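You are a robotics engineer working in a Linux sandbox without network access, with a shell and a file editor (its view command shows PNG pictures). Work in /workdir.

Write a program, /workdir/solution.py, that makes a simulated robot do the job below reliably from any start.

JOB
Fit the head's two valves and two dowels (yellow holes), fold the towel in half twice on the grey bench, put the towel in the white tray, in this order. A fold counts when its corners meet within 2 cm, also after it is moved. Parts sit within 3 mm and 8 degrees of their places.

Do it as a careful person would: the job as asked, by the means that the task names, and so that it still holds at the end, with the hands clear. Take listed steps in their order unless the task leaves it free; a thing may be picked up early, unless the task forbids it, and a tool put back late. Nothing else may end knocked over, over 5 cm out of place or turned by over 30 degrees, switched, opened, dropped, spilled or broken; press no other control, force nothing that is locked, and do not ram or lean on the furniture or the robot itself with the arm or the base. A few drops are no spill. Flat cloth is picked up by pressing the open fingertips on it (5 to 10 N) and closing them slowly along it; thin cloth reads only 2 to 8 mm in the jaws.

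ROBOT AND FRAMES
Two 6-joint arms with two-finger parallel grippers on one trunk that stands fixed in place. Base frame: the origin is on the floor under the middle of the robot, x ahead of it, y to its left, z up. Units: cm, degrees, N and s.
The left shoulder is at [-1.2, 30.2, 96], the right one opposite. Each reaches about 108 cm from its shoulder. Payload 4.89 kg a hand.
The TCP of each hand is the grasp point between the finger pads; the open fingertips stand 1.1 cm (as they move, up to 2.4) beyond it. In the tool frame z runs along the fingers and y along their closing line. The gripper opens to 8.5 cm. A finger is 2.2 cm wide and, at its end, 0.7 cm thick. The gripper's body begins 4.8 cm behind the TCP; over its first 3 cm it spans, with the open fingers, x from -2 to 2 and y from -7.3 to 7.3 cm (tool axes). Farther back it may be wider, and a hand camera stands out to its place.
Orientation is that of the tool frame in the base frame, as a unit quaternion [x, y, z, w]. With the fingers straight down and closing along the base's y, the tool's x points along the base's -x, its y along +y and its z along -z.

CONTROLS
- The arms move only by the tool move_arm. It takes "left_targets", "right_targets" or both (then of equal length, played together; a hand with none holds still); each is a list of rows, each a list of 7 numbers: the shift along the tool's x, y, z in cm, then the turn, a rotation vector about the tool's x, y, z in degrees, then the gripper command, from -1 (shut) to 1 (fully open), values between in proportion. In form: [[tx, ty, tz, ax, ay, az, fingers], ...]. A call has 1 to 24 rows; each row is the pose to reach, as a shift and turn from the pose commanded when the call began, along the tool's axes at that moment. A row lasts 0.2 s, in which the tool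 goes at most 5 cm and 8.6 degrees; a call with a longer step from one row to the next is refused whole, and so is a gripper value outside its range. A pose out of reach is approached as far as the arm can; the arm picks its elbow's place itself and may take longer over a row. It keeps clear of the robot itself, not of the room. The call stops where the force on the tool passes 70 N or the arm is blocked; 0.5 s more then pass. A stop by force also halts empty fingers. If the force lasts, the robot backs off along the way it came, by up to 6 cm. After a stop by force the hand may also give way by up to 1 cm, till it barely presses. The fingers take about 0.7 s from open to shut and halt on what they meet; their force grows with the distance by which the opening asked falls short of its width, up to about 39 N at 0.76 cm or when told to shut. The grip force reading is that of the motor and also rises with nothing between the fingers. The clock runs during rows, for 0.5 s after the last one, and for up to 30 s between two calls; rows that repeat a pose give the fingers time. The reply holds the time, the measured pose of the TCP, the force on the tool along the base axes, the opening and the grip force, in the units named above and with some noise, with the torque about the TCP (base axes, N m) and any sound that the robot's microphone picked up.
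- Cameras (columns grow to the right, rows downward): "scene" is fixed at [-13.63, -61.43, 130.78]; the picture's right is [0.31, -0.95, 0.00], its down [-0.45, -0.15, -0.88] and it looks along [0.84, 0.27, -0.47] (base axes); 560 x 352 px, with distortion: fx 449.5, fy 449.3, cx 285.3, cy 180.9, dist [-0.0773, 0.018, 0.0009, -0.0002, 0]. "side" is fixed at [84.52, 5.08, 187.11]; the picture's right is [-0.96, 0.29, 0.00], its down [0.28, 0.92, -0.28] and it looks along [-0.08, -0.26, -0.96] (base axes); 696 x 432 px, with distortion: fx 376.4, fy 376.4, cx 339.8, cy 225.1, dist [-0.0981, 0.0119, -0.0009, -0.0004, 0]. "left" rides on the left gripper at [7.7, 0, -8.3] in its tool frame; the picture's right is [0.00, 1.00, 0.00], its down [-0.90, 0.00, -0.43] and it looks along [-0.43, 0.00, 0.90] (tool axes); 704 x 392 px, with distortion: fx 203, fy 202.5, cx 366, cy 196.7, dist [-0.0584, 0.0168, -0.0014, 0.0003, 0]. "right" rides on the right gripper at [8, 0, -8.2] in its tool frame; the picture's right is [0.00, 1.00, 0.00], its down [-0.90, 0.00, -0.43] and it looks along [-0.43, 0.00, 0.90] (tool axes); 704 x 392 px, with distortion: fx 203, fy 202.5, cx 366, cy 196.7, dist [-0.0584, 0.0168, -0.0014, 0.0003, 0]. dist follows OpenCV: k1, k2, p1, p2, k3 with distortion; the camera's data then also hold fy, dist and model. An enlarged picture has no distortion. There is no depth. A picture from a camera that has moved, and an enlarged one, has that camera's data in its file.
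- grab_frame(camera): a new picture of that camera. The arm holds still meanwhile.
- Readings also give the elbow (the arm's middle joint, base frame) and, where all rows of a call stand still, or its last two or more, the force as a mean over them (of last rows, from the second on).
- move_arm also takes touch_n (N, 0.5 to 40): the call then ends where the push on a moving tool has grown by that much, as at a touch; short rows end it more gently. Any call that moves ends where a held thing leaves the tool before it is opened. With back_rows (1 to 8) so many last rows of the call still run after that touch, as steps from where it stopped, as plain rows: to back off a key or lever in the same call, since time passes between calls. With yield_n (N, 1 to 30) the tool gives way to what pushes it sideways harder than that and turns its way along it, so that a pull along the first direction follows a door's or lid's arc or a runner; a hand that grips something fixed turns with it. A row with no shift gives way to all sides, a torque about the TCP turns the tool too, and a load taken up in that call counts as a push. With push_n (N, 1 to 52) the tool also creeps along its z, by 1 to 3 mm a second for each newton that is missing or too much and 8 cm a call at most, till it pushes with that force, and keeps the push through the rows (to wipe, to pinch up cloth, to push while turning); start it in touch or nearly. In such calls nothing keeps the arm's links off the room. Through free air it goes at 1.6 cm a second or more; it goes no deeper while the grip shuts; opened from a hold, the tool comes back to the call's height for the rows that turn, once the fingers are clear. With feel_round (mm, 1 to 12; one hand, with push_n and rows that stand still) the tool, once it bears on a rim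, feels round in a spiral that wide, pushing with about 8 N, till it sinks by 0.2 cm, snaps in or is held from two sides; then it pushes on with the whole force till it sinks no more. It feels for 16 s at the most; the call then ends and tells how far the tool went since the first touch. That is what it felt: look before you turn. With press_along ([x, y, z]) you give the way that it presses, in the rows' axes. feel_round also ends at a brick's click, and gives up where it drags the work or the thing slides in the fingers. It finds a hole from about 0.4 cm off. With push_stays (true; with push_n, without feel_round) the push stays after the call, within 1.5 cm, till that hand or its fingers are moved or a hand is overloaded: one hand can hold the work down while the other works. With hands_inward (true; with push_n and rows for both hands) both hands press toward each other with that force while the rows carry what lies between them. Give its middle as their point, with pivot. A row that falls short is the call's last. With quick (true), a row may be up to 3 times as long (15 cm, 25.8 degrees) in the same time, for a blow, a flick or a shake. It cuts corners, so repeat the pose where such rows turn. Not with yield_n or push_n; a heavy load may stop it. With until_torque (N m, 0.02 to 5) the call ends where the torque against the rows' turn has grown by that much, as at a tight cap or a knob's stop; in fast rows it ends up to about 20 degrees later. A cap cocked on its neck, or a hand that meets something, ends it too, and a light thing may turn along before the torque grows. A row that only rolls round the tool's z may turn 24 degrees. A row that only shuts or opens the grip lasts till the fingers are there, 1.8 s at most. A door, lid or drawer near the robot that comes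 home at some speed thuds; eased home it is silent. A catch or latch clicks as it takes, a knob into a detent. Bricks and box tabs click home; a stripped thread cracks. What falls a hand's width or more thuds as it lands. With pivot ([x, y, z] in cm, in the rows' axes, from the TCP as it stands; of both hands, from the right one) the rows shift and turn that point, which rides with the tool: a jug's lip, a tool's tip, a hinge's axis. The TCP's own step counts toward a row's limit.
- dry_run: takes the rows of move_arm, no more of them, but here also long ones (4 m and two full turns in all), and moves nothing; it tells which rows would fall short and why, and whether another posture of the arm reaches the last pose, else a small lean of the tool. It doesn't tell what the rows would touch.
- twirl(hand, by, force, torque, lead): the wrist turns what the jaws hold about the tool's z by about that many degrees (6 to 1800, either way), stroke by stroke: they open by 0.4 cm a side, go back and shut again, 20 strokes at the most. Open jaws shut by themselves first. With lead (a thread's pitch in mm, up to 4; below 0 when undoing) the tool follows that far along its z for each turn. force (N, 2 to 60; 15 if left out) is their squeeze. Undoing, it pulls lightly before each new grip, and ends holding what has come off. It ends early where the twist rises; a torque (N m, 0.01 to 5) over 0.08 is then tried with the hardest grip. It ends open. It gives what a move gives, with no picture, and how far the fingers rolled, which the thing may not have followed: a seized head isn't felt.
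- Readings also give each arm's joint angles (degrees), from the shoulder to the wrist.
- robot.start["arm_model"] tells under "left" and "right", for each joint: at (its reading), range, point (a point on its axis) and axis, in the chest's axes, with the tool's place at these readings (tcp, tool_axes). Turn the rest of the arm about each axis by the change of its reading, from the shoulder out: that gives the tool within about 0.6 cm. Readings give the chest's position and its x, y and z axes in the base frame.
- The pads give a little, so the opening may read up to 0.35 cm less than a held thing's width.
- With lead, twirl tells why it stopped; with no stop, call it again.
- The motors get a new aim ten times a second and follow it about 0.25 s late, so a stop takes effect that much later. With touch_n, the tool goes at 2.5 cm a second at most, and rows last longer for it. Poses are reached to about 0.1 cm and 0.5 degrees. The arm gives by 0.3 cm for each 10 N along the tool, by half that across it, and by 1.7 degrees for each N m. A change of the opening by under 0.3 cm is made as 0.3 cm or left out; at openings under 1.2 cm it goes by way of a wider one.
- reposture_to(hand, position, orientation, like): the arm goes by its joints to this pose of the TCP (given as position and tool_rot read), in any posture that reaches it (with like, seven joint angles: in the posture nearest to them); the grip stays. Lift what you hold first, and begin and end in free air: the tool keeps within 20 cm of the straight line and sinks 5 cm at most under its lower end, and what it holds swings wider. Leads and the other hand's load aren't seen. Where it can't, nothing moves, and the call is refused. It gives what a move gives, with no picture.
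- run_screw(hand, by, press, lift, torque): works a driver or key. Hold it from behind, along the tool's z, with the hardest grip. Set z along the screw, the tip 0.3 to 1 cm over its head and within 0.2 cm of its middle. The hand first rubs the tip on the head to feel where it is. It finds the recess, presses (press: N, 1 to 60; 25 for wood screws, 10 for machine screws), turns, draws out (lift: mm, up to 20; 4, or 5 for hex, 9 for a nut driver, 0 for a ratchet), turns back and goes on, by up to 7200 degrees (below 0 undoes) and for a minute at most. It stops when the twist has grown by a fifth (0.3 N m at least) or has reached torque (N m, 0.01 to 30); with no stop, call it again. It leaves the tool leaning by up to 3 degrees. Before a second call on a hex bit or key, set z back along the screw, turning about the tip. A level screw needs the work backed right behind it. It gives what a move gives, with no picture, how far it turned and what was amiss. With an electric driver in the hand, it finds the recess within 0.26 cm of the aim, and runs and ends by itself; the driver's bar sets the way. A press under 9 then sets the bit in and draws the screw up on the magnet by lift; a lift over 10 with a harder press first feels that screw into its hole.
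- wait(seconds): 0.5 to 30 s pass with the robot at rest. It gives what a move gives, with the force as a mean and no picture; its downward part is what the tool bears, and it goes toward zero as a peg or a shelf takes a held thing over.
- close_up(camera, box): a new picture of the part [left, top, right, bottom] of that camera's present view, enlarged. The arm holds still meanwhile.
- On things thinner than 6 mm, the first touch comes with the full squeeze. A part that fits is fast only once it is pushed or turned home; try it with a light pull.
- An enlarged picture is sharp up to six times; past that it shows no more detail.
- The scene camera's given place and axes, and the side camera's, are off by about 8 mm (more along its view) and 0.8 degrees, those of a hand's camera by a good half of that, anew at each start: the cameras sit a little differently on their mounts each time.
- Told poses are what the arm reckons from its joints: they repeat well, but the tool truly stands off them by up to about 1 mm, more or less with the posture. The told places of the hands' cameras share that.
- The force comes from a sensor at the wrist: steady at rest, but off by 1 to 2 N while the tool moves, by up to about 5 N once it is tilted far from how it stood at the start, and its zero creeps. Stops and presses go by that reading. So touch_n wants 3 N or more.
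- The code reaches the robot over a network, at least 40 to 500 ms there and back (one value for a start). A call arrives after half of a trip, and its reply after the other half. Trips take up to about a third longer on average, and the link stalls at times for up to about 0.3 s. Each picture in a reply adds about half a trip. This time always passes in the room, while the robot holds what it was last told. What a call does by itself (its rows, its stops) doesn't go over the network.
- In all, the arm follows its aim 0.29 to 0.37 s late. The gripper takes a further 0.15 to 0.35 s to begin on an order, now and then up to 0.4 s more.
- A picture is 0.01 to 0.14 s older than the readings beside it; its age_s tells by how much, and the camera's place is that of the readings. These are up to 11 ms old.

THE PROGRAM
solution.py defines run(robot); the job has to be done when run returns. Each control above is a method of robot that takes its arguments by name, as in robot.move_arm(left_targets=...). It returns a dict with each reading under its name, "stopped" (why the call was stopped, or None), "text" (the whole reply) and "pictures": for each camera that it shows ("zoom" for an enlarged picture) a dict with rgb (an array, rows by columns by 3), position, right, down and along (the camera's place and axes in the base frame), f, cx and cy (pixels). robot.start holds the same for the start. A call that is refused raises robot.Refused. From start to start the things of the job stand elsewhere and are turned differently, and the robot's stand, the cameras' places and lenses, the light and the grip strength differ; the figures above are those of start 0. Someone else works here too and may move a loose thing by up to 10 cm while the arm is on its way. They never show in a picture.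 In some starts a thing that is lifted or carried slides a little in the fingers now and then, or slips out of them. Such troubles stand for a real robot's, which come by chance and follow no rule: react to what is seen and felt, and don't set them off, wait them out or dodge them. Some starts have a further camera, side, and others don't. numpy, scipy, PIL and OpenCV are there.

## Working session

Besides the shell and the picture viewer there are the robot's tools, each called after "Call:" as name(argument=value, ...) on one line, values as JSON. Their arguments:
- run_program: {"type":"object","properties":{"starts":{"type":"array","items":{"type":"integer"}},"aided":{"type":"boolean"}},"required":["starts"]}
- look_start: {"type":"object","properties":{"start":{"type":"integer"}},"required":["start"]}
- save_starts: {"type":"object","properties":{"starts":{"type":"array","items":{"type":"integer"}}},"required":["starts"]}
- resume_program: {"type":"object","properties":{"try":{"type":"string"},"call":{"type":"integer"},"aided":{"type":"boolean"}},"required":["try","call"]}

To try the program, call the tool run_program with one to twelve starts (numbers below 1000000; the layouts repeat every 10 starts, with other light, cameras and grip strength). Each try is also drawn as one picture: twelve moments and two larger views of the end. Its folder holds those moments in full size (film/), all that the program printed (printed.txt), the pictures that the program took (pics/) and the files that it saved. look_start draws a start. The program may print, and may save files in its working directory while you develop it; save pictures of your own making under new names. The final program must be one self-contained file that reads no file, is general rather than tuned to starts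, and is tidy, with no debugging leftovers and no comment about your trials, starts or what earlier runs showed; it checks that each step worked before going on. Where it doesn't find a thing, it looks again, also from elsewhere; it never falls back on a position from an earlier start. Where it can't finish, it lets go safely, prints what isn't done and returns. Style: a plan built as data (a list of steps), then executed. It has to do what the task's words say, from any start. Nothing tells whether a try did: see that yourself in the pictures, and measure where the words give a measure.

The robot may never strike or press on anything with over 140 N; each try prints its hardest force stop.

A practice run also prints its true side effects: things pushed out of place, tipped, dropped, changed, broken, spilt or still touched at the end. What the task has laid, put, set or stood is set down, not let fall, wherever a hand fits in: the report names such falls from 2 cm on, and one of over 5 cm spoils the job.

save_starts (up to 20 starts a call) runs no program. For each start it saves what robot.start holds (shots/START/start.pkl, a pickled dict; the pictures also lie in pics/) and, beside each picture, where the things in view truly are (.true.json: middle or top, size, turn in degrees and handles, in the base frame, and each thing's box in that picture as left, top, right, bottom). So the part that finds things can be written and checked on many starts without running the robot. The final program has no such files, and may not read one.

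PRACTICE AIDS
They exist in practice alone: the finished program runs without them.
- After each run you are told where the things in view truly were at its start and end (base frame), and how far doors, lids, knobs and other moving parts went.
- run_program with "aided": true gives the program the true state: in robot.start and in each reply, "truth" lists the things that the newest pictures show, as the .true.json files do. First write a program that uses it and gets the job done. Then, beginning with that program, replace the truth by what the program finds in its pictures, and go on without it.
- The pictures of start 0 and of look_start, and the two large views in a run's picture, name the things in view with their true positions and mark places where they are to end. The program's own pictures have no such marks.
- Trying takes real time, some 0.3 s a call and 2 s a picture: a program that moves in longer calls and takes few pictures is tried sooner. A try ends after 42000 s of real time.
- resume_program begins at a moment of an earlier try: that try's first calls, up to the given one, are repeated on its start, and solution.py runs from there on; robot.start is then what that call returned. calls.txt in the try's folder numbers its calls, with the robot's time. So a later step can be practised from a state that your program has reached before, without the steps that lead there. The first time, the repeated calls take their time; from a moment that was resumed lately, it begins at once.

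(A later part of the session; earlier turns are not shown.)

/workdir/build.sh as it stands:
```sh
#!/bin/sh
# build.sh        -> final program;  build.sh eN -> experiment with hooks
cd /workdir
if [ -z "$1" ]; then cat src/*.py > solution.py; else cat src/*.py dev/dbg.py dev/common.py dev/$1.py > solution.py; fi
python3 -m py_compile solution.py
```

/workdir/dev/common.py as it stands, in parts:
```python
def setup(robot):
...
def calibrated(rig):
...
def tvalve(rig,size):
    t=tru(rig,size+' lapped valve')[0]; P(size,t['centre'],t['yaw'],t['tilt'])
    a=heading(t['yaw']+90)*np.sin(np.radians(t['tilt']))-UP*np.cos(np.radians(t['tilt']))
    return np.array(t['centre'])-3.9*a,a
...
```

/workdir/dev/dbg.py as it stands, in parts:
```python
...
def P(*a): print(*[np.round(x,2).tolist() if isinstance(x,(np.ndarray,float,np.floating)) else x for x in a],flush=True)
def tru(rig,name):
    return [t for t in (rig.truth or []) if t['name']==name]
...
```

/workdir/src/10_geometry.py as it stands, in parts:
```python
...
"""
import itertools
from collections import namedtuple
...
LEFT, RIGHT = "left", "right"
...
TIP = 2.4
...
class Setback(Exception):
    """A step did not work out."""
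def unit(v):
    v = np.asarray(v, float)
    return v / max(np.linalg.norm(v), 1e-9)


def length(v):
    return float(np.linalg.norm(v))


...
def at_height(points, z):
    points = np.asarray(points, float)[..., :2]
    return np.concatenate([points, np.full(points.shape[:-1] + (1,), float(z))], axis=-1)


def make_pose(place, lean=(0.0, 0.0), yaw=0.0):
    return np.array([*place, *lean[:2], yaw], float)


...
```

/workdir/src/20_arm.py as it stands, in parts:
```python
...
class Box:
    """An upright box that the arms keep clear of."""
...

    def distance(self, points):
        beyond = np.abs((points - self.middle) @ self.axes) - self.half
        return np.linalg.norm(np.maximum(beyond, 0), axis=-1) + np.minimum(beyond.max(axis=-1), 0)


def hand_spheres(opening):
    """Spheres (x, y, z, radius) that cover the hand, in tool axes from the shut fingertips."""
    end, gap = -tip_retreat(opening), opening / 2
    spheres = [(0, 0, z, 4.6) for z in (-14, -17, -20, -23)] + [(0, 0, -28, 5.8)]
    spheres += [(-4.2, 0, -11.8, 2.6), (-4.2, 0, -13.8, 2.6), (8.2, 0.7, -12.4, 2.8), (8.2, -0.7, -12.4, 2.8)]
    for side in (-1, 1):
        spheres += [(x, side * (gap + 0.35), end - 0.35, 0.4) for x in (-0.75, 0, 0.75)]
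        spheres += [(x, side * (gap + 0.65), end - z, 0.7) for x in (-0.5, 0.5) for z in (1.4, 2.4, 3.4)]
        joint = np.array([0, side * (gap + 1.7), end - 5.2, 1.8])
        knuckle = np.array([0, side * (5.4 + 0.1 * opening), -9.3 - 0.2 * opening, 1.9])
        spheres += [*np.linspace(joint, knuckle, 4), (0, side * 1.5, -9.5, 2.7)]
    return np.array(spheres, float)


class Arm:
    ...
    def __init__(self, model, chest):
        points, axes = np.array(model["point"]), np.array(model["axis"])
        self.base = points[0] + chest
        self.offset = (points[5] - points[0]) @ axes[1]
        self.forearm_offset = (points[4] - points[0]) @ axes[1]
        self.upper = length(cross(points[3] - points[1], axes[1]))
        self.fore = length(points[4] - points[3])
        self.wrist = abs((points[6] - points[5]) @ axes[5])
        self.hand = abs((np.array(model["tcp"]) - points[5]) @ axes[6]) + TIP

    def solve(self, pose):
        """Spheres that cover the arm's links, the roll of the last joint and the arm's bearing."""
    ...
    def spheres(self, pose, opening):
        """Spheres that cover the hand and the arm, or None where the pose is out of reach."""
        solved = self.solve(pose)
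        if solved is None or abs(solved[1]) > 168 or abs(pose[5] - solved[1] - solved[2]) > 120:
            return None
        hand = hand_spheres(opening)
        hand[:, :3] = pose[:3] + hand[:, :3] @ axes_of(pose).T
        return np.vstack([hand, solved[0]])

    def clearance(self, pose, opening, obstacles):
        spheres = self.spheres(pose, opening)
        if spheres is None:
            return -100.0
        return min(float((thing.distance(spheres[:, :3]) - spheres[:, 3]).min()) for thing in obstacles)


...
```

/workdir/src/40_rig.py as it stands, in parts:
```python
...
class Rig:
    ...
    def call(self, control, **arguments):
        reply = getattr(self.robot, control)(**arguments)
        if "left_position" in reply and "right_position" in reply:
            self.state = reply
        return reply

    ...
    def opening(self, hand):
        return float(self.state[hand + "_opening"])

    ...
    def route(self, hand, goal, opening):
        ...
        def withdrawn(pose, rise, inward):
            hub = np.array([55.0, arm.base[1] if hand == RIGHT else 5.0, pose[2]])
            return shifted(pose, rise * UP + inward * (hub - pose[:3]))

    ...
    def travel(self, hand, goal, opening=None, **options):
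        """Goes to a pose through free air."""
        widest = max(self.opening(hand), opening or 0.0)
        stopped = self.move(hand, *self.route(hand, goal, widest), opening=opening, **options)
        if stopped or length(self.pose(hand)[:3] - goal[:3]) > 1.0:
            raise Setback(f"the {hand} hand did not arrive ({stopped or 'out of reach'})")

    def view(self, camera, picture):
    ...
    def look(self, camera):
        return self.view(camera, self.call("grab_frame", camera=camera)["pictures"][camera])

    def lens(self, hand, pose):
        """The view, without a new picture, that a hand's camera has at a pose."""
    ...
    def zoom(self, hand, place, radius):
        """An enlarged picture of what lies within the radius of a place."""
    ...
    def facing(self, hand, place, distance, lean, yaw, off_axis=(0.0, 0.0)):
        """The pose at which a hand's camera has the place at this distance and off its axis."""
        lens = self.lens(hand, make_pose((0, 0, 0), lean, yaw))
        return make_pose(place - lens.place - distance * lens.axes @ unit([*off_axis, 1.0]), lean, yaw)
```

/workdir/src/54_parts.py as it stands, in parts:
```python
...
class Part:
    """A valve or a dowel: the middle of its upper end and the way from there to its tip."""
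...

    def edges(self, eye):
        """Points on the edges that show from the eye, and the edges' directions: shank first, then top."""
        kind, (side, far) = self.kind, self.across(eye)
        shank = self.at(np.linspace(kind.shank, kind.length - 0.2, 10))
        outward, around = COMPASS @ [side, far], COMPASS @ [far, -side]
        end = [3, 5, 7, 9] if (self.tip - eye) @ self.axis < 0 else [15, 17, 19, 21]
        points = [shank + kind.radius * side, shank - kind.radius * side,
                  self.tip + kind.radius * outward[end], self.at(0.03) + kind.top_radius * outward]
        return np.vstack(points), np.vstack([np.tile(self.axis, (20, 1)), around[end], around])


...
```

```bash
cd /workdir && python3 - <<'E'
s=open('/workdir/src/20_arm.py').read()
s=s.replace('''@ axes[6]) + TIP
''','''@ axes[6]) + TIP
        self.load = np.zeros((0, 4))
''')
s=s.replace('''"""Spheres that cover the hand and the arm, or None where the pose is out of reach."""''','''"""Spheres that cover the hand, its load and the arm, or None where the pose is out of reach."""''')
s=s.replace("hand = hand_spheres(opening)\n","hand = np.vstack([hand_spheres(round(opening, 1)), self.load])\n")
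s=s.replace("def hand_spheres","@functools.cache\ndef hand_spheres")
s=s.replace('''        spheres = self.spheres(pose, opening)
        if spheres is None:
            return -100.0
        return min(float((thing.distance(spheres[:, :3]) - spheres[:, 3]).min()) for thing in obstacles)
''','''        """The least room to spare, of which parts far from the fingertips need more."""
        spheres = self.spheres(pose, opening)
        if spheres is None:
            return -100.0
        radii = spheres[:, 3] + np.minimum(0.025 * np.linalg.norm(spheres[:, :3] - pose[:3], axis=1), 0.6)
        return min(float((thing.distance(spheres[:, :3]) - radii).min()) for thing in obstacles)
''')
s=s.replace('''    def distance(self, points):
        beyond =''','''    def edges(self, eye):
        """Points on the four edges of the top, and the edges' directions."""
        corners = self.corners()[[1, 3, 7, 5]]
        sides = np.roll(corners, -1, axis=0) - corners
        points = corners[:, None] + np.linspace(0.1, 0.9, 12)[:, None] * sides[:, None]
        return points.reshape(-1, 3), np.repeat([unit(side) for side in sides], 12, axis=0)

    def distance(self, points):
        beyond =''')
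open('/workdir/src/20_arm.py','w').write(s)
s=open('/workdir/src/10_geometry.py').read()
s=s.replace("import itertools","import functools\nimport itertools")
open('/workdir/src/10_geometry.py','w').write(s)
s=open('/workdir/src/40_rig.py').read()
s=s.replace("hub = np.array([55.0,","hub = np.array([62.0,")
s=s.rstrip('\n')+'''

    def inspect(self, hand, points, distance, wish, unlike=(), rise=0.25):
        """An enlarged picture of the points, from where they are in sight along about the wished way."""
        place = points.mean(axis=0)
        choices = []
        for lean_x, lean_y, yaw in itertools.product(range(-15, 46, 10), range(-35, 36, 10), range(-120, 121, 30)):
            pose = self.facing(hand, place, distance, (lean_x, lean_y), yaw, (0.0, -rise))
            eye = self.lens(hand, pose).place
            way = unit(place - eye)
            sight = points[:, None] - np.arange(1.5, 13, 0.8)[:, None] * way
            hidden = np.any([thing.distance(sight) < 0.1 for thing in self.obstacles.values()
                             if isinstance(thing, Box)], axis=(0, 2)).mean()
            alike = sum(max(0.0, 0.5 - length(way - unit(place - view.place))) for view in unlike)
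            effort = 0.002 * length(pose[3:] - self.pose(hand)[3:])
            choices.append((length(way - unit(wish)) + 2 * hidden + 2 * alike + effort, pose))
        self.travel(hand, self.first_free(hand, choices, self.opening(hand), 1.2))
        return self.zoom(hand, place, np.linalg.norm(points - place, axis=1).max() + 1.5)

    def first_free(self, hand, choices, opening, room):
        """Of pairs of cost and pose, the cheapest pose that has this much room."""
        for _, pose in sorted(choices, key=lambda choice: choice[0]):
            if self.clearance(hand, pose, opening) > room:
                return pose
        raise Setback(f"the {hand} hand has no room")


'''
open('/workdir/src/40_rig.py','w').write(s)
E
cat > dev/e19.py <<'E'
def run(robot):
    rig=setup(robot); R=RIGHT
    B=[160,10,572,240]
    def shot(pose):
        rig.travel(R,np.array(pose,float),opening=0.0); rig.view(R,rig.call('close_up',camera=R,box=B)['pictures']['zoom']); P('survey',rig.ncall)
    rig.travel(LEFT,make_pose((45,12,105)))
    shot((58,-52,104,15,0,0)); head=calibrated(rig)
    for p in [(66,-64,100,0,-18,90),(88,-64,100,12,-18,90),(88,-38,104,12,0,0),(74,-52,104,0,-10,0)]: shot(p)
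    rig.look(R); P('wide',rig.ncall); T={t['name']:t for t in rig.truth}; D=[t['centre'] for t in tru(rig,'dowel sleeve')]
    t=T['valve block']; rig.obstacles['block']=Box(at_height(t['centre'],74.8),(5,14,3.6),t['yaw'])
    for name in ('big','small'):
        if name+' lapped valve' not in T: P('missing'); continue
        rig.truth=list(T.values()); face,a=tvalve(rig,name); part=Part(BIG_VALVE,face,a); vs=[]
        for k in range(2):
            vs.append(rig.inspect(R,part.spheres()[::2,:3],24,(0.25,0,-1),vs)); P('close',name,rig.ncall)
    vs=[]
    for k in range(2):
        vs.append(rig.inspect(R,np.array(D),22,(0.25,0,-1),vs)); P('close dowel',rig.ncall)
E
./build.sh e19
```

```text
(no output)
```

Call:
run_program(starts=[10,11,12,13,14,15,16,17,18,19], aided=true)

```text
start 10: the program ran to its end; ended at 46 s after 34 calls; force stops 0; side effects: none; picture: runs/023_start10/film.png
truly, at the start (base frame, cm): scraped cylinder head middle [69.5, -38.2, 78.0], turned -144.0 degrees; big lapped valve middle [66.7, -69.8, 73.8], turned 112.0 degrees; small lapped valve middle [75.7, -69.7, 73.7], turned 166.0 degrees; dowel sleeve middle [63.4, -57.9, 77.6], turned -94.0 degrees; dowel sleeve middle [63.1, -61.3, 77.6], turned -94.0 degrees; towel middle [84.3, -5.0, 74.8], its own corners [[82.3, -8.0, 73.1], [85.6, -15.5, 75.6], [96.4, -8.4, 73.1], [78.0, 8.6, 73.1]], 30% lying open; grey bench top [83.4, -28.8, 73.0], turned -90.0 degrees; white tray top [96.5, -58.4, 73.4], turned -89.0 degrees; valve block middle [68.0, -59.9, 75.2], turned -94.0 degrees
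truly, at the end (base frame, cm): scraped cylinder head middle [69.5, -38.2, 78.0], turned -144.0 degrees; big lapped valve middle [66.7, -69.8, 73.8], turned 112.0 degrees; small lapped valve middle [75.7, -69.7, 73.7], turned 166.0 degrees; dowel sleeve middle [63.4, -57.9, 77.6], turned -94.0 degrees; dowel sleeve middle [63.1, -61.3, 77.6], turned -94.0 degrees; towel middle [84.3, -5.0, 74.8], its own corners [[82.3, -8.0, 73.1], [85.6, -15.5, 75.6], [96.4, -8.4, 73.1], [78.0, 8.6, 73.1]], 30% lying open; grey bench top [83.4, -28.8, 73.0], turned -90.0 degrees; white tray top [96.5, -58.4, 73.4], turned -89.0 degrees; valve block middle [68.0, -59.9, 75.2], turned -94.0 degrees; white tray middle [96.5, -58.4, 74.4], turned -89.0 degrees
survey 3
head [[64.104, -35.777, 83.186], [72.707, -38.668, 83.186]] -18.57 -18.8 [-0.627, 0.013, -0.936, -0.063, -0.404, 0.201]
survey 15
survey 17
survey 19
survey 21
wide 22
big [66.7, -69.8, 73.8] 112.0 82
close big 24
close big 26
small [75.7, -69.7, 73.7] 166.0 83
close small 28
close small 30
close dowel 32
close dowel 34

start 11: the program ran to its end; ended at 47 s after 35 calls; force stops 0; side effects: none; picture: runs/023_start11/film.png
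truly, at the start (base frame, cm): scraped cylinder head middle [69.0, -43.2, 78.0], turned 30.0 degrees; big lapped valve middle [77.9, -66.5, 73.8], turned 117.0 degrees; small lapped valve middle [64.7, -70.2, 73.7], turned 1.0 degrees; dowel sleeve middle [63.5, -61.9, 77.6], turned -124.0 degrees; dowel sleeve middle [61.6, -64.7, 77.6], turned -124.0 degrees; towel middle [80.6, -11.6, 74.8], its own corners [[75.5, -13.7, 73.1], [86.4, -21.8, 76.5], [88.4, -14.0, 73.1], [75.3, 2.6, 73.1]], 31% lying open; grey bench top [83.5, -28.8, 73.0], turned -90.0 degrees; white tray top [96.6, -51.7, 73.4], turned -88.0 degrees; valve block middle [66.5, -66.1, 75.2], turned -124.0 degrees
truly, at the end (base frame, cm): scraped cylinder head middle [69.0, -43.2, 78.0], turned 30.0 degrees; big lapped valve middle [77.9, -66.5, 73.8], turned 117.0 degrees; small lapped valve middle [64.7, -70.2, 73.7], turned 1.0 degrees; dowel sleeve middle [63.5, -61.9, 77.6], turned -124.0 degrees; dowel sleeve middle [61.6, -64.7, 77.6], turned -124.0 degrees; towel middle [80.6, -11.6, 74.8], its own corners [[75.5, -13.7, 73.1], [86.4, -21.8, 76.5], [88.4, -14.0, 73.1], [75.3, 2.6, 73.1]], 31% lying open; grey bench top [83.5, -28.8, 73.0], turned -90.0 degrees; white tray top [96.6, -51.7, 73.4], turned -88.0 degrees; valve block middle [66.5, -66.1, 75.2], turned -124.0 degrees
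survey 3
head [[74.15, -46.168, 83.057], [65.923, -42.334, 83.057]] 155.01 155.2 [-0.021, -0.157, 0.727, -0.045, -0.018, -0.283]
survey 16
survey 18
survey 20
survey 22
wide 23
big [77.9, -66.5, 73.8] 117.0 82
close big 25
close big 27
small [64.7, -70.2, 73.7] 1.0 83
close small 29
close small 31
close dowel 33
close dowel 35

start 12: the program ran to its end; ended at 56 s after 35 calls; force stops 0; side effects: none; picture: runs/023_start12/film.png
truly, at the start (base frame, cm): scraped cylinder head middle [67.6, -44.4, 78.0], turned 116.0 degrees; big lapped valve middle [80.9, -67.0, 73.8], turned -42.0 degrees; small lapped valve middle [57.9, -70.1, 73.4], turned 103.0 degrees; dowel sleeve middle [69.0, -61.5, 77.6], turned -89.0 degrees; dowel sleeve middle [69.1, -64.9, 77.6], turned -89.0 degrees; towel middle [80.0, -12.6, 75.0], its own corners [[78.7, -17.0, 73.1], [86.2, -21.5, 74.8], [89.7, -5.8, 73.1], [68.3, 0.0, 73.1]], 33% lying open; grey bench top [83.4, -28.8, 73.0], turned -90.0 degrees; white tray top [95.7, -53.8, 73.4], turned -90.0 degrees
truly, at the end (base frame, cm): scraped cylinder head middle [67.6, -44.4, 78.0], turned 116.0 degrees; big lapped valve middle [80.9, -67.0, 73.8], turned -42.0 degrees; small lapped valve middle [57.9, -70.1, 73.4], turned 103.0 degrees; dowel sleeve middle [69.0, -61.5, 77.6], turned -89.0 degrees; dowel sleeve middle [69.1, -64.9, 77.6], turned -89.0 degrees; towel middle [80.0, -12.6, 75.0], its own corners [[78.7, -17.0, 73.1], [86.2, -21.5, 74.8], [89.7, -5.8, 73.1], [68.3, 0.0, 73.1]], 33% lying open; grey bench top [83.4, -28.8, 73.0], turned -90.0 degrees; white tray top [95.7, -53.8, 73.4], turned -90.0 degrees; valve block middle [73.8, -63.1, 75.2], turned -89.0 degrees;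 white tray middle [95.7, -53.8, 74.4], turned -90.0 degrees
survey 3
head [[71.023, -39.453, 83.029], [66.698, -47.465, 83.029]] -118.36 241.2 [-0.268, -0.12, 0.113, 0.124, 0.146, -0.064]
survey 16
survey 18
survey 20
survey 22
wide 23
big [80.9, -67.0, 73.8] -42.0 82
close big 25
close big 27
small [57.9, -70.1, 73.4] 103.0 79
close small 29
close small 31
close dowel 33
close dowel 35

start 13: the program ran to its end; ended at 50 s after 35 calls; force stops 0; side effects: none; picture: runs/023_start13/film.png
truly, at the start (base frame, cm): scraped cylinder head middle [72.7, -37.9, 78.0], turned -70.0 degrees; big lapped valve middle [72.6, -72.2, 73.8], turned -55.0 degrees; small lapped valve middle [71.4, -58.5, 73.7], turned 133.0 degrees; dowel sleeve middle [61.5, -53.4, 77.6], turned -90.0 degrees; dowel sleeve middle [61.5, -56.8, 77.6], turned -90.0 degrees; towel middle [77.8, -14.3, 74.7], its own corners [[75.9, -19.8, 73.1], [87.4, -20.1, 76.1], [87.9, -2.1, 73.5], [63.0, -10.3, 73.1]], 34% lying open; grey bench top [83.5, -28.8, 73.0], turned -90.0 degrees; white tray top [95.7, -53.8, 73.4], turned -90.0 degrees
truly, at the end (base frame, cm): scraped cylinder head middle [72.7, -37.9, 78.0], turned -70.0 degrees; big lapped valve middle [72.6, -72.2, 73.8], turned -55.0 degrees; small lapped valve middle [71.4, -58.5, 73.7], turned 133.0 degrees; dowel sleeve middle [61.5, -53.4, 77.6], turned -90.0 degrees; dowel sleeve middle [61.5, -56.8, 77.6], turned -90.0 degrees; towel middle [77.8, -14.3, 74.7], its own corners [[75.9, -19.8, 73.1], [87.4, -20.1, 76.1], [87.9, -2.1, 73.5], [63.0, -10.3, 73.1]], 34% lying open; grey bench top [83.5, -28.8, 73.0], turned -90.0 degrees; white tray top [95.7, -53.8, 73.4], turned -90.0 degrees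; valve block middle [66.3, -55.1, 75.2], turned -90.0 degrees; white tray middle [95.7, -53.8, 74.4], turned -90.0 degrees
survey 3
head [[68.928, -42.507, 83.138], [74.054, -35.021, 83.138]] 55.6 55.2 [0.29, 0.04, -0.475, -0.015, 0.423, -0.51]
survey 16
survey 18
survey 20
survey 22
wide 23
big [72.6, -72.2, 73.8] -55.0 82
close big 25
close big 27
small [71.4, -58.5, 73.7] 133.0 83
close small 29
close small 31
close dowel 33
close dowel 35

start 14: the program ran to its end; ended at 52 s after 35 calls; force stops 0; side effects: none; picture: runs/023_start14/film.png
truly, at the start (base frame, cm): scraped cylinder head middle [68.7, -32.7, 78.0], turned 25.0 degrees; big lapped valve middle [78.5, -69.7, 73.8], turned 129.0 degrees; small lapped valve middle [70.9, -66.8, 73.7], turned -114.0 degrees; dowel sleeve middle [66.5, -54.1, 77.6], turned -72.0 degrees; dowel sleeve middle [67.5, -57.3, 77.6], turned -72.0 degrees; towel middle [80.1, -4.1, 75.0], its own corners [[80.7, -8.8, 73.1], [91.7, -9.0, 76.1], [86.3, 2.3, 73.1], [65.4, 0.1, 73.1]], 32% lying open; grey bench top [83.5, -28.8, 73.0], turned -90.0 degrees; white tray top [96.7, -55.9, 73.4], turned -91.0 degrees
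truly, at the end (base frame, cm): scraped cylinder head middle [68.7, -32.7, 78.0], turned 25.0 degrees; big lapped valve middle [78.5, -69.7, 73.8], turned 129.0 degrees; small lapped valve middle [70.9, -66.8, 73.7], turned -114.0 degrees; dowel sleeve middle [66.5, -54.1, 77.6], turned -72.0 degrees; dowel sleeve middle [67.5, -57.3, 77.6], turned -72.0 degrees; towel middle [80.1, -4.1, 75.0], its own corners [[80.7, -8.8, 73.1], [91.7, -9.0, 76.1], [86.3, 2.3, 73.1], [65.4, 0.1, 73.1]], 32% lying open; grey bench top [83.5, -28.8, 73.0], turned -90.0 degrees; white tray top [96.7, -55.9, 73.4], turned -91.0 degrees; valve block middle [71.6, -54.3, 75.2], turned -72.0 degrees; white tray middle [96.7, -55.9, 74.4], turned -91.0 degrees
survey 3
head [[73.55, -36.095, 83.032], [65.739, -31.529, 83.032]] 149.69 150.2 [0.06, 0.628, 0.763, 0.224, 0.348, 0.287]
survey 16
survey 18
survey 20
survey 22
wide 23
big [78.5, -69.7, 73.8] 129.0 82
close big 25
close big 27
small [70.9, -66.8, 73.7] -114.0 83
close small 29
close small 31
close dowel 33
close dowel 35

start 15: the program ran to its end; ended at 46 s after 34 calls; force stops 0; side effects: none; picture: runs/023_start15/film.png
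truly, at the start (base frame, cm): scraped cylinder head middle [75.7, -48.3, 78.0], turned -90.0 degrees; big lapped valve middle [60.9, -47.3, 73.8], turned -162.0 degrees; small lapped valve middle [92.4, -68.5, 73.7], turned -175.0 degrees; dowel sleeve middle [64.6, -63.1, 77.6], turned -101.0 degrees; dowel sleeve middle [63.9, -66.5, 77.6], turned -101.0 degrees; towel middle [83.0, -3.6, 74.7], its own corners [[80.9, -6.7, 73.1], [88.9, -13.1, 75.4], [98.5, -2.0, 73.2], [74.7, 9.6, 73.1]], 31% lying open; grey bench top [83.5, -28.8, 73.0], turned -90.0 degrees; white tray top [95.9, -47.5, 73.4], turned -90.0 degrees
truly, at the end (base frame, cm): scraped cylinder head middle [75.7, -48.3, 78.0], turned -90.0 degrees; big lapped valve middle [60.9, -47.3, 73.8], turned -162.0 degrees; small lapped valve middle [92.4, -68.5, 73.7], turned -175.0 degrees; dowel sleeve middle [64.6, -63.1, 77.6], turned -101.0 degrees; dowel sleeve middle [63.9, -66.5, 77.6], turned -101.0 degrees; towel middle [83.0, -3.6, 74.7], its own corners [[80.9, -6.7, 73.1], [88.9, -13.1, 75.4], [98.5, -2.0, 73.2], [74.7, 9.6, 73.1]], 31% lying open; grey bench top [83.5, -28.8, 73.0], turned -90.0 degrees; white tray top [95.9, -47.5, 73.4], turned -90.0 degrees; valve block middle [69.0, -65.7, 75.2], turned -101.0 degrees; white tray middle [95.9, -47.5, 74.4], turned -90.0 degrees
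survey 3
head [[70.487, -51.3, 83.001], [77.938, -46.073, 83.001]] 35.05 35.2 [-0.025, 0.254, -0.001, 0.119, 0.1, 0.226]
survey 15
survey 17
survey 19
survey 21
wide 22
big [60.9, -47.3, 73.8] -162.0 82
close big 24
close big 26
small [92.4, -68.5, 73.7] -175.0 83
close small 28
close small 30
close dowel 32
close dowel 34

start 16: the program ran to its end; ended at 44 s after 35 calls; force stops 0; side effects: none; picture: runs/023_start16/film.png
truly, at the start (base frame, cm): scraped cylinder head middle [70.4, -42.0, 78.0], turned -14.0 degrees; big lapped valve middle [76.3, -59.1, 73.8], turned -70.0 degrees; small lapped valve middle [62.7, -59.8, 73.7], turned 86.0 degrees; dowel sleeve middle [68.7, -65.1, 77.6], turned -93.0 degrees; dowel sleeve middle [68.5, -68.5, 77.6], turned -93.0 degrees; towel middle [76.1, -12.8, 74.9], its own corners [[75.7, -16.2, 73.1], [83.9, -20.7, 75.8], [84.2, -5.9, 73.1], [63.2, -5.2, 73.1]], 29% lying open; grey bench top [83.5, -28.8, 73.0], turned -90.0 degrees; white tray top [94.6, -52.8, 73.4], turned -91.0 degrees
truly, at the end (base frame, cm): scraped cylinder head middle [70.4, -42.0, 78.0], turned -14.0 degrees; big lapped valve middle [76.3, -59.1, 73.8], turned -70.0 degrees; small lapped valve middle [62.7, -59.8, 73.7], turned 86.0 degrees; dowel sleeve middle [68.7, -65.1, 77.6], turned -93.0 degrees; dowel sleeve middle [68.5, -68.5, 77.6], turned -93.0 degrees; towel middle [76.1, -12.8, 74.9], its own corners [[75.7, -16.2, 73.1], [83.9, -20.7, 75.8], [84.2, -5.9, 73.1], [63.2, -5.2, 73.1]], 29% lying open; grey bench top [83.5, -28.8, 73.0], turned -90.0 degrees; white tray top [94.6, -52.8, 73.4], turned -91.0 degrees; valve block middle [73.4, -67.1, 75.2], turned -93.0 degrees; white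 tray middle [94.6, -52.8, 74.4], turned -91.0 degrees
survey 3
head [[72.04, -47.74, 83.057], [68.754, -39.254, 83.057]] 111.17 111.2 [0.704, 0.118, -0.494, 0.37, 0.058, -0.294]
survey 16
survey 18
survey 20
survey 22
wide 23
big [76.3, -59.1, 73.8] -70.0 82
close big 25
close big 27
small [62.7, -59.8, 73.7] 86.0 83
close small 29
close small 31
close dowel 33
close dowel 35

start 17: the program ran to its end; ended at 49 s after 35 calls; force stops 0; side effects: none; picture: runs/023_start17/film.png
truly, at the start (base frame, cm): scraped cylinder head middle [69.0, -36.9, 78.0], turned 57.0 degrees; big lapped valve middle [82.4, -61.4, 73.8], turned 4.0 degrees; small lapped valve middle [69.1, -55.0, 73.7], turned -34.0 degrees; dowel sleeve middle [64.0, -64.8, 77.6], turned -79.0 degrees; dowel sleeve middle [64.6, -68.1, 77.6], turned -79.0 degrees; towel middle [85.4, -5.6, 74.7], its own corners [[84.4, -10.0, 73.1], [90.6, -15.5, 75.3], [91.8, -2.9, 73.4], [73.1, 5.1, 73.1]], 33% lying open; grey bench top [83.4, -28.8, 73.0], turned -90.0 degrees; white tray top [97.1, -55.2, 73.4], turned -90.0 degrees; valve block middle [69.0, -65.6, 75.2], turned -79.0 degrees
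truly, at the end (base frame, cm): scraped cylinder head middle [69.0, -36.9, 78.0], turned 57.0 degrees; big lapped valve middle [82.4, -61.4, 73.8], turned 4.0 degrees; small lapped valve middle [69.1, -55.0, 73.7], turned -34.0 degrees; dowel sleeve middle [64.0, -64.8, 77.6], turned -79.0 degrees; dowel sleeve middle [64.6, -68.1, 77.6], turned -79.0 degrees; towel middle [85.4, -5.6, 74.7], its own corners [[84.4, -10.0, 73.1], [90.6, -15.5, 75.3], [91.8, -2.9, 73.4], [73.1, 5.1, 73.1]], 33% lying open; grey bench top [83.4, -28.8, 73.0], turned -90.0 degrees; white tray top [97.1, -55.2, 73.4], turned -90.0 degrees; valve block middle [69.0, -65.6, 75.2], turned -79.0 degrees; white tray middle [97.1, -55.2, 74.4], turned -90.0 degrees
survey 3
head [[74.922, -37.28, 83.008], [65.859, -37.579, 83.008]] -178.11 182.2 [-0.405, 0.437, 1.54, -0.236, 0.338, -0.116]
survey 16
survey 18
survey 20
survey 22
wide 23
big [82.4, -61.4, 73.8] 4.0 82
close big 25
close big 27
small [69.1, -55.0, 73.7] -34.0 83
close small 29
close small 31
close dowel 33
close dowel 35

start 18: the program ran to its end; ended at 45 s after 35 calls; force stops 0; side effects: none; picture: runs/023_start18/film.png
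truly, at the start (base frame, cm): scraped cylinder head middle [71.2, -43.4, 78.0], turned -162.0 degrees; big lapped valve middle [63.7, -71.4, 73.8], turned 120.0 degrees; small lapped valve middle [57.3, -61.9, 73.3], turned 70.0 degrees; dowel sleeve middle [71.7, -60.0, 77.6], turned -95.0 degrees; dowel sleeve middle [71.4, -63.4, 77.6], turned -95.0 degrees; towel middle [72.9, -8.4, 74.8], its own corners [[71.3, -12.4, 73.1], [81.4, -16.8, 75.7], [85.6, -1.4, 73.1], [61.6, 1.9, 73.1]], 33% lying open; grey bench top [83.4, -28.8, 73.0], turned -90.0 degrees; white tray top [96.8, -51.6, 73.4], turned -92.0 degrees
truly, at the end (base frame, cm): scraped cylinder head middle [71.2, -43.4, 78.0], turned -162.0 degrees; big lapped valve middle [63.7, -71.4, 73.8], turned 120.0 degrees; small lapped valve middle [57.3, -61.9, 73.3], turned 70.0 degrees; dowel sleeve middle [71.7, -60.0, 77.6], turned -95.0 degrees; dowel sleeve middle [71.4, -63.4, 77.6], turned -95.0 degrees; towel middle [72.9, -8.4, 74.8], its own corners [[71.3, -12.4, 73.1], [81.4, -16.8, 75.7], [85.6, -1.4, 73.1], [61.6, 1.9, 73.1]], 33% lying open; grey bench top [83.4, -28.8, 73.0], turned -90.0 degrees; white tray top [96.8, -51.6, 73.4], turned -92.0 degrees; valve block middle [76.3, -62.2, 75.2], turned -95.0 degrees; white tray middle [96.8, -51.6, 74.4], turned -92.0 degrees
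survey 3
head [[66.745, -39.337, 83.008], [74.038, -44.749, 83.008]] -36.58 -36.8 [-0.445, -0.039, -0.169, 0.149, 0.438, -0.045]
survey 16
survey 18
survey 20
survey 22
wide 23
big [63.7, -71.4, 73.8] 120.0 82
close big 25
close big 27
small [57.3, -61.9, 73.3] 70.0 77
close small 29
close small 31
close dowel 33
close dowel 35

start 19: the program ran to its end; ended at 48 s after 34 calls; force stops 0; side effects: none; picture: runs/023_start19/film.png
truly, at the start (base frame, cm): scraped cylinder head middle [68.0, -43.0, 78.0], turned 64.0 degrees; big lapped valve middle [67.8, -70.5, 73.8], turned -82.0 degrees; small lapped valve middle [78.0, -64.7, 73.7], turned 173.0 degrees; dowel sleeve middle [64.4, -61.2, 77.6], turned -82.0 degrees; dowel sleeve middle [64.8, -64.6, 77.6], turned -82.0 degrees; towel middle [79.3, -6.9, 74.7], its own corners [[78.3, -9.4, 73.1], [84.6, -16.0, 75.9], [92.5, -3.9, 73.1], [70.6, 5.3, 73.1]], 31% lying open; grey bench top [83.4, -28.8, 73.0], turned -90.0 degrees; white tray top [96.1, -48.6, 73.4], turned -89.0 degrees
truly, at the end (base frame, cm): scraped cylinder head middle [68.0, -43.0, 78.0], turned 64.0 degrees; big lapped valve middle [67.8, -70.5, 73.8], turned -82.0 degrees; small lapped valve middle [78.0, -64.7, 73.7], turned 173.0 degrees; dowel sleeve middle [64.4, -61.2, 77.6], turned -82.0 degrees; dowel sleeve middle [64.8, -64.6, 77.6], turned -82.0 degrees; towel middle [79.3, -6.9, 74.7], its own corners [[78.3, -9.4, 73.1], [84.6, -16.0, 75.9], [92.5, -3.9, 73.1], [70.6, 5.3, 73.1]], 31% lying open; grey bench top [83.4, -28.8, 73.0], turned -90.0 degrees; white tray top [96.1, -48.6, 73.4], turned -89.0 degrees; valve block middle [69.3, -62.3, 75.2], turned -82.0 degrees; white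 tray middle [96.1, -48.6, 74.4], turned -89.0 degrees
survey 3
head [[73.912, -42.682, 83.025], [64.932, -44.059, 83.025]] -171.28 189.2 [-0.273, 0.214, 0.848, -0.164, 0.074, 0.023]
survey 15
survey 17
survey 19
survey 21
wide 22
big [67.8, -70.5, 73.8] -82.0 82
close big 24
close big 26
small [78.0, -64.7, 73.7] 173.0 83
close small 28
close small 30
close dowel 32
close dowel 34
```

```bash
cd /workdir && ls -la . src dev runs | head -150 && wc -l src/*.py
```

```text
.:
total 92
drwxr-xr-x  9 agent agent  4096 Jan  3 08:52 .
drwxr-xr-x 22 root  root   4096 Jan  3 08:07 ..
drwxr-xr-x  2 agent agent  4096 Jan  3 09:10 __pycache__
-rwxr-xr-x  1 agent agent   250 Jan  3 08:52 build.sh
drwxr-xr-x  2 agent agent  4096 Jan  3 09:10 dev
drwxr-xr-x  2 agent agent  4096 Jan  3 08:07 pics
drwxr-xr-x 42 agent agent  4096 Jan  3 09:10 runs
drwxr-xr-x 22 agent agent  4096 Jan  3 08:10 shots
-rw-r--r--  1 agent agent 45209 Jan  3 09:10 solution.py
drwxr-xr-x  2 agent agent  4096 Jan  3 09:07 src
drwxr-xr-x  3 agent agent  4096 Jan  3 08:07 start0

dev:
total 132
drwxr-xr-x 2 agent agent 4096 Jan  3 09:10 .
drwxr-xr-x 9 agent agent 4096 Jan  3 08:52 ..
-rw-r--r-- 1 agent agent 2321 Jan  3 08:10 base0.py
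-rw-r--r-- 1 agent agent 2906 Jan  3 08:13 cal0.py
-rw-r--r-- 1 agent agent 1742 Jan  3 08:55 cal015.pkl
-rw-r--r-- 1 agent agent 3242 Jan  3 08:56 common.py
-rw-r--r-- 1 agent agent 2647 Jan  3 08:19 dbg.py
-rw-r--r-- 1 agent agent 1234 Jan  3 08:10 e1.py
-rw-r--r-- 1 agent agent 1529 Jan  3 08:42 e10.py
-rw-r--r-- 1 agent agent 1610 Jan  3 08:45 e11.py
-rw-r--r-- 1 agent agent 2244 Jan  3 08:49 e12.py
-rw-r--r-- 1 agent agent 1656 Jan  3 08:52 e13.py
-rw-r--r-- 1 agent agent 1200 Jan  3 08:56 e14.py
-rw-r--r-- 1 agent agent  770 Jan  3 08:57 e15.py
-rw-r--r-- 1 agent agent  779 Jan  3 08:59 e16.py
-rw-r--r-- 1 agent agent 1193 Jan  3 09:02 e17.py
-rw-r--r-- 1 agent agent 1651 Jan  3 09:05 e18.py
-rw-r--r-- 1 agent agent 1117 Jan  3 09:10 e19.py
-rw-r--r-- 1 agent agent 1732 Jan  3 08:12 e2.py
-rw-r--r-- 1 agent agent 1091 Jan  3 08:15 e3.py
-rw-r--r-- 1 agent agent 1301 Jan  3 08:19 e4.py
-rw-r--r-- 1 agent agent  775 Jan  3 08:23 e5.py
-rw-r--r-- 1 agent agent  832 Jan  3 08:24 e6.py
-rw-r--r-- 1 agent agent 1426 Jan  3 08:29 e7.py
-rw-r--r-- 1 agent agent 1214 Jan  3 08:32 e8.py
-rw-r--r-- 1 agent agent 1519 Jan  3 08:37 e9.py
-rw-r--r-- 1 agent agent 1074 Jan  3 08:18 lib.py
-rw-r--r-- 1 agent agent 3046 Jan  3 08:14 model0.py
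-rw-r--r-- 1 agent agent  781 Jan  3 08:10 mont.py
-rw-r--r-- 1 agent agent  255 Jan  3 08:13 pk.py
-rw-r--r-- 1 agent agent 1547 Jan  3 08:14 room0.py
-rw-r--r-- 1 agent agent  591 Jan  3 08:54 show.py
-rw-r--r-- 1 agent agent  746 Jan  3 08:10 truths.py

runs:
total 168
drwxr-xr-x 42 agent agent 4096 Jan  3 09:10 .
drwxr-xr-x  9 agent agent 4096 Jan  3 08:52 ..
drwxr-xr-x  4 agent agent 4096 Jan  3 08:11 002_start0
drwxr-xr-x  4 agent agent 4096 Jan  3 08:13 003_start3
drwxr-xr-x  4 agent agent 4096 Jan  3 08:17 004_start3
drwxr-xr-x  4 agent agent 4096 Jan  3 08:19 005_start3
drwxr-xr-x  4 agent agent 4096 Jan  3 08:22 006_start3
drwxr-xr-x  4 agent agent 4096 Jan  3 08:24 007_start3
drwxr-xr-x  4 agent agent 4096 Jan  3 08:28 008_start3
drwxr-xr-x  4 agent agent 4096 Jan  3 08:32 009_start3
drwxr-xr-x  4 agent agent 4096 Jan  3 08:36 010_start3
drwxr-xr-x  4 agent agent 4096 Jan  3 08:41 011_start3
drwxr-xr-x  4 agent agent 4096 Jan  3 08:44 012_start3
drwxr-xr-x  4 agent agent 4096 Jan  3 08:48 013_start3
drwxr-xr-x  4 agent agent 4096 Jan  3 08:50 014_start3
drwxr-xr-x  4 agent agent 4096 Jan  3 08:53 015_start0
drwxr-xr-x  4 agent agent 4096 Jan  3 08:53 015_start1
drwxr-xr-x  4 agent agent 4096 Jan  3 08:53 015_start2
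drwxr-xr-x  4 agent agent 4096 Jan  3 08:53 015_start3
drwxr-xr-x  4 agent agent 4096 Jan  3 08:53 015_start4
drwxr-xr-x  4 agent agent 4096 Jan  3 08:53 015_start5
drwxr-xr-x  4 agent agent 4096 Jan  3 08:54 015_start6
drwxr-xr-x  4 agent agent 4096 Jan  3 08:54 015_start7
drwxr-xr-x  4 agent agent 4096 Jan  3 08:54 015_start8
drwxr-xr-x  4 agent agent 4096 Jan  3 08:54 015_start9
drwxr-xr-x  4 agent agent 4096 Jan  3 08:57 016_start5
drwxr-xr-x  4 agent agent 4096 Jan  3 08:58 017_start5
drwxr-xr-x  4 agent agent 4096 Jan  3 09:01 018_start5
drwxr-xr-x  4 agent agent 4096 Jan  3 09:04 019_start5
drwxr-xr-x  4 agent agent 4096 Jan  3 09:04 020_start5
drwxr-xr-x  4 agent agent 4096 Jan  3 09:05 021_start5
drwxr-xr-x  4 agent agent 4096 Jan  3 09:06 022_start5
drwxr-xr-x  4 agent agent 4096 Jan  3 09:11 023_start10
drwxr-xr-x  4 agent agent 4096 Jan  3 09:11 023_start11
drwxr-xr-x  4 agent agent 4096 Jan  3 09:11 023_start12
drwxr-xr-x  4 agent agent 4096 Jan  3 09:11 023_start13
drwxr-xr-x  4 agent agent 4096 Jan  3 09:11 023_start14
drwxr-xr-x  4 agent agent 4096 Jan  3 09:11 023_start15
drwxr-xr-x  4 agent agent 4096 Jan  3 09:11 023_start16
drwxr-xr-x  4 agent agent 4096 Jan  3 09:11 023_start17
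drwxr-xr-x  4 agent agent 4096 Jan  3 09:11 023_start18
drwxr-xr-x  4 agent agent 4096 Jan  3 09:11 023_start19

src:
total 56
drwxr-xr-x 2 agent agent  4096 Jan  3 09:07 .
drwxr-xr-x 9 agent agent  4096 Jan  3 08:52 ..
-rw-r--r-- 1 agent agent  3139 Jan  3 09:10 10_geometry.py
-rw-r--r-- 1 agent agent  5748 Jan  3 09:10 20_arm.py
-rw-r--r-- 1 agent agent  3434 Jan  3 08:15 30_view.py
-rw-r--r-- 1 agent agent 11473 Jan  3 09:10 40_rig.py
-rw-r--r-- 1 agent agent  4654 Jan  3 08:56 50_head.py
-rw-r--r-- 1 agent agent  2586 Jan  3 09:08 52_boxes.py
-rw-r--r-- 1 agent agent  7169 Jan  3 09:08 54_parts.py
  106 src/10_geometry.py
  124 src/20_arm.py
   74 src/30_view.py
  215 src/40_rig.py
  104 src/50_head.py
   55 src/52_boxes.py
  139 src/54_parts.py
  817 total
```

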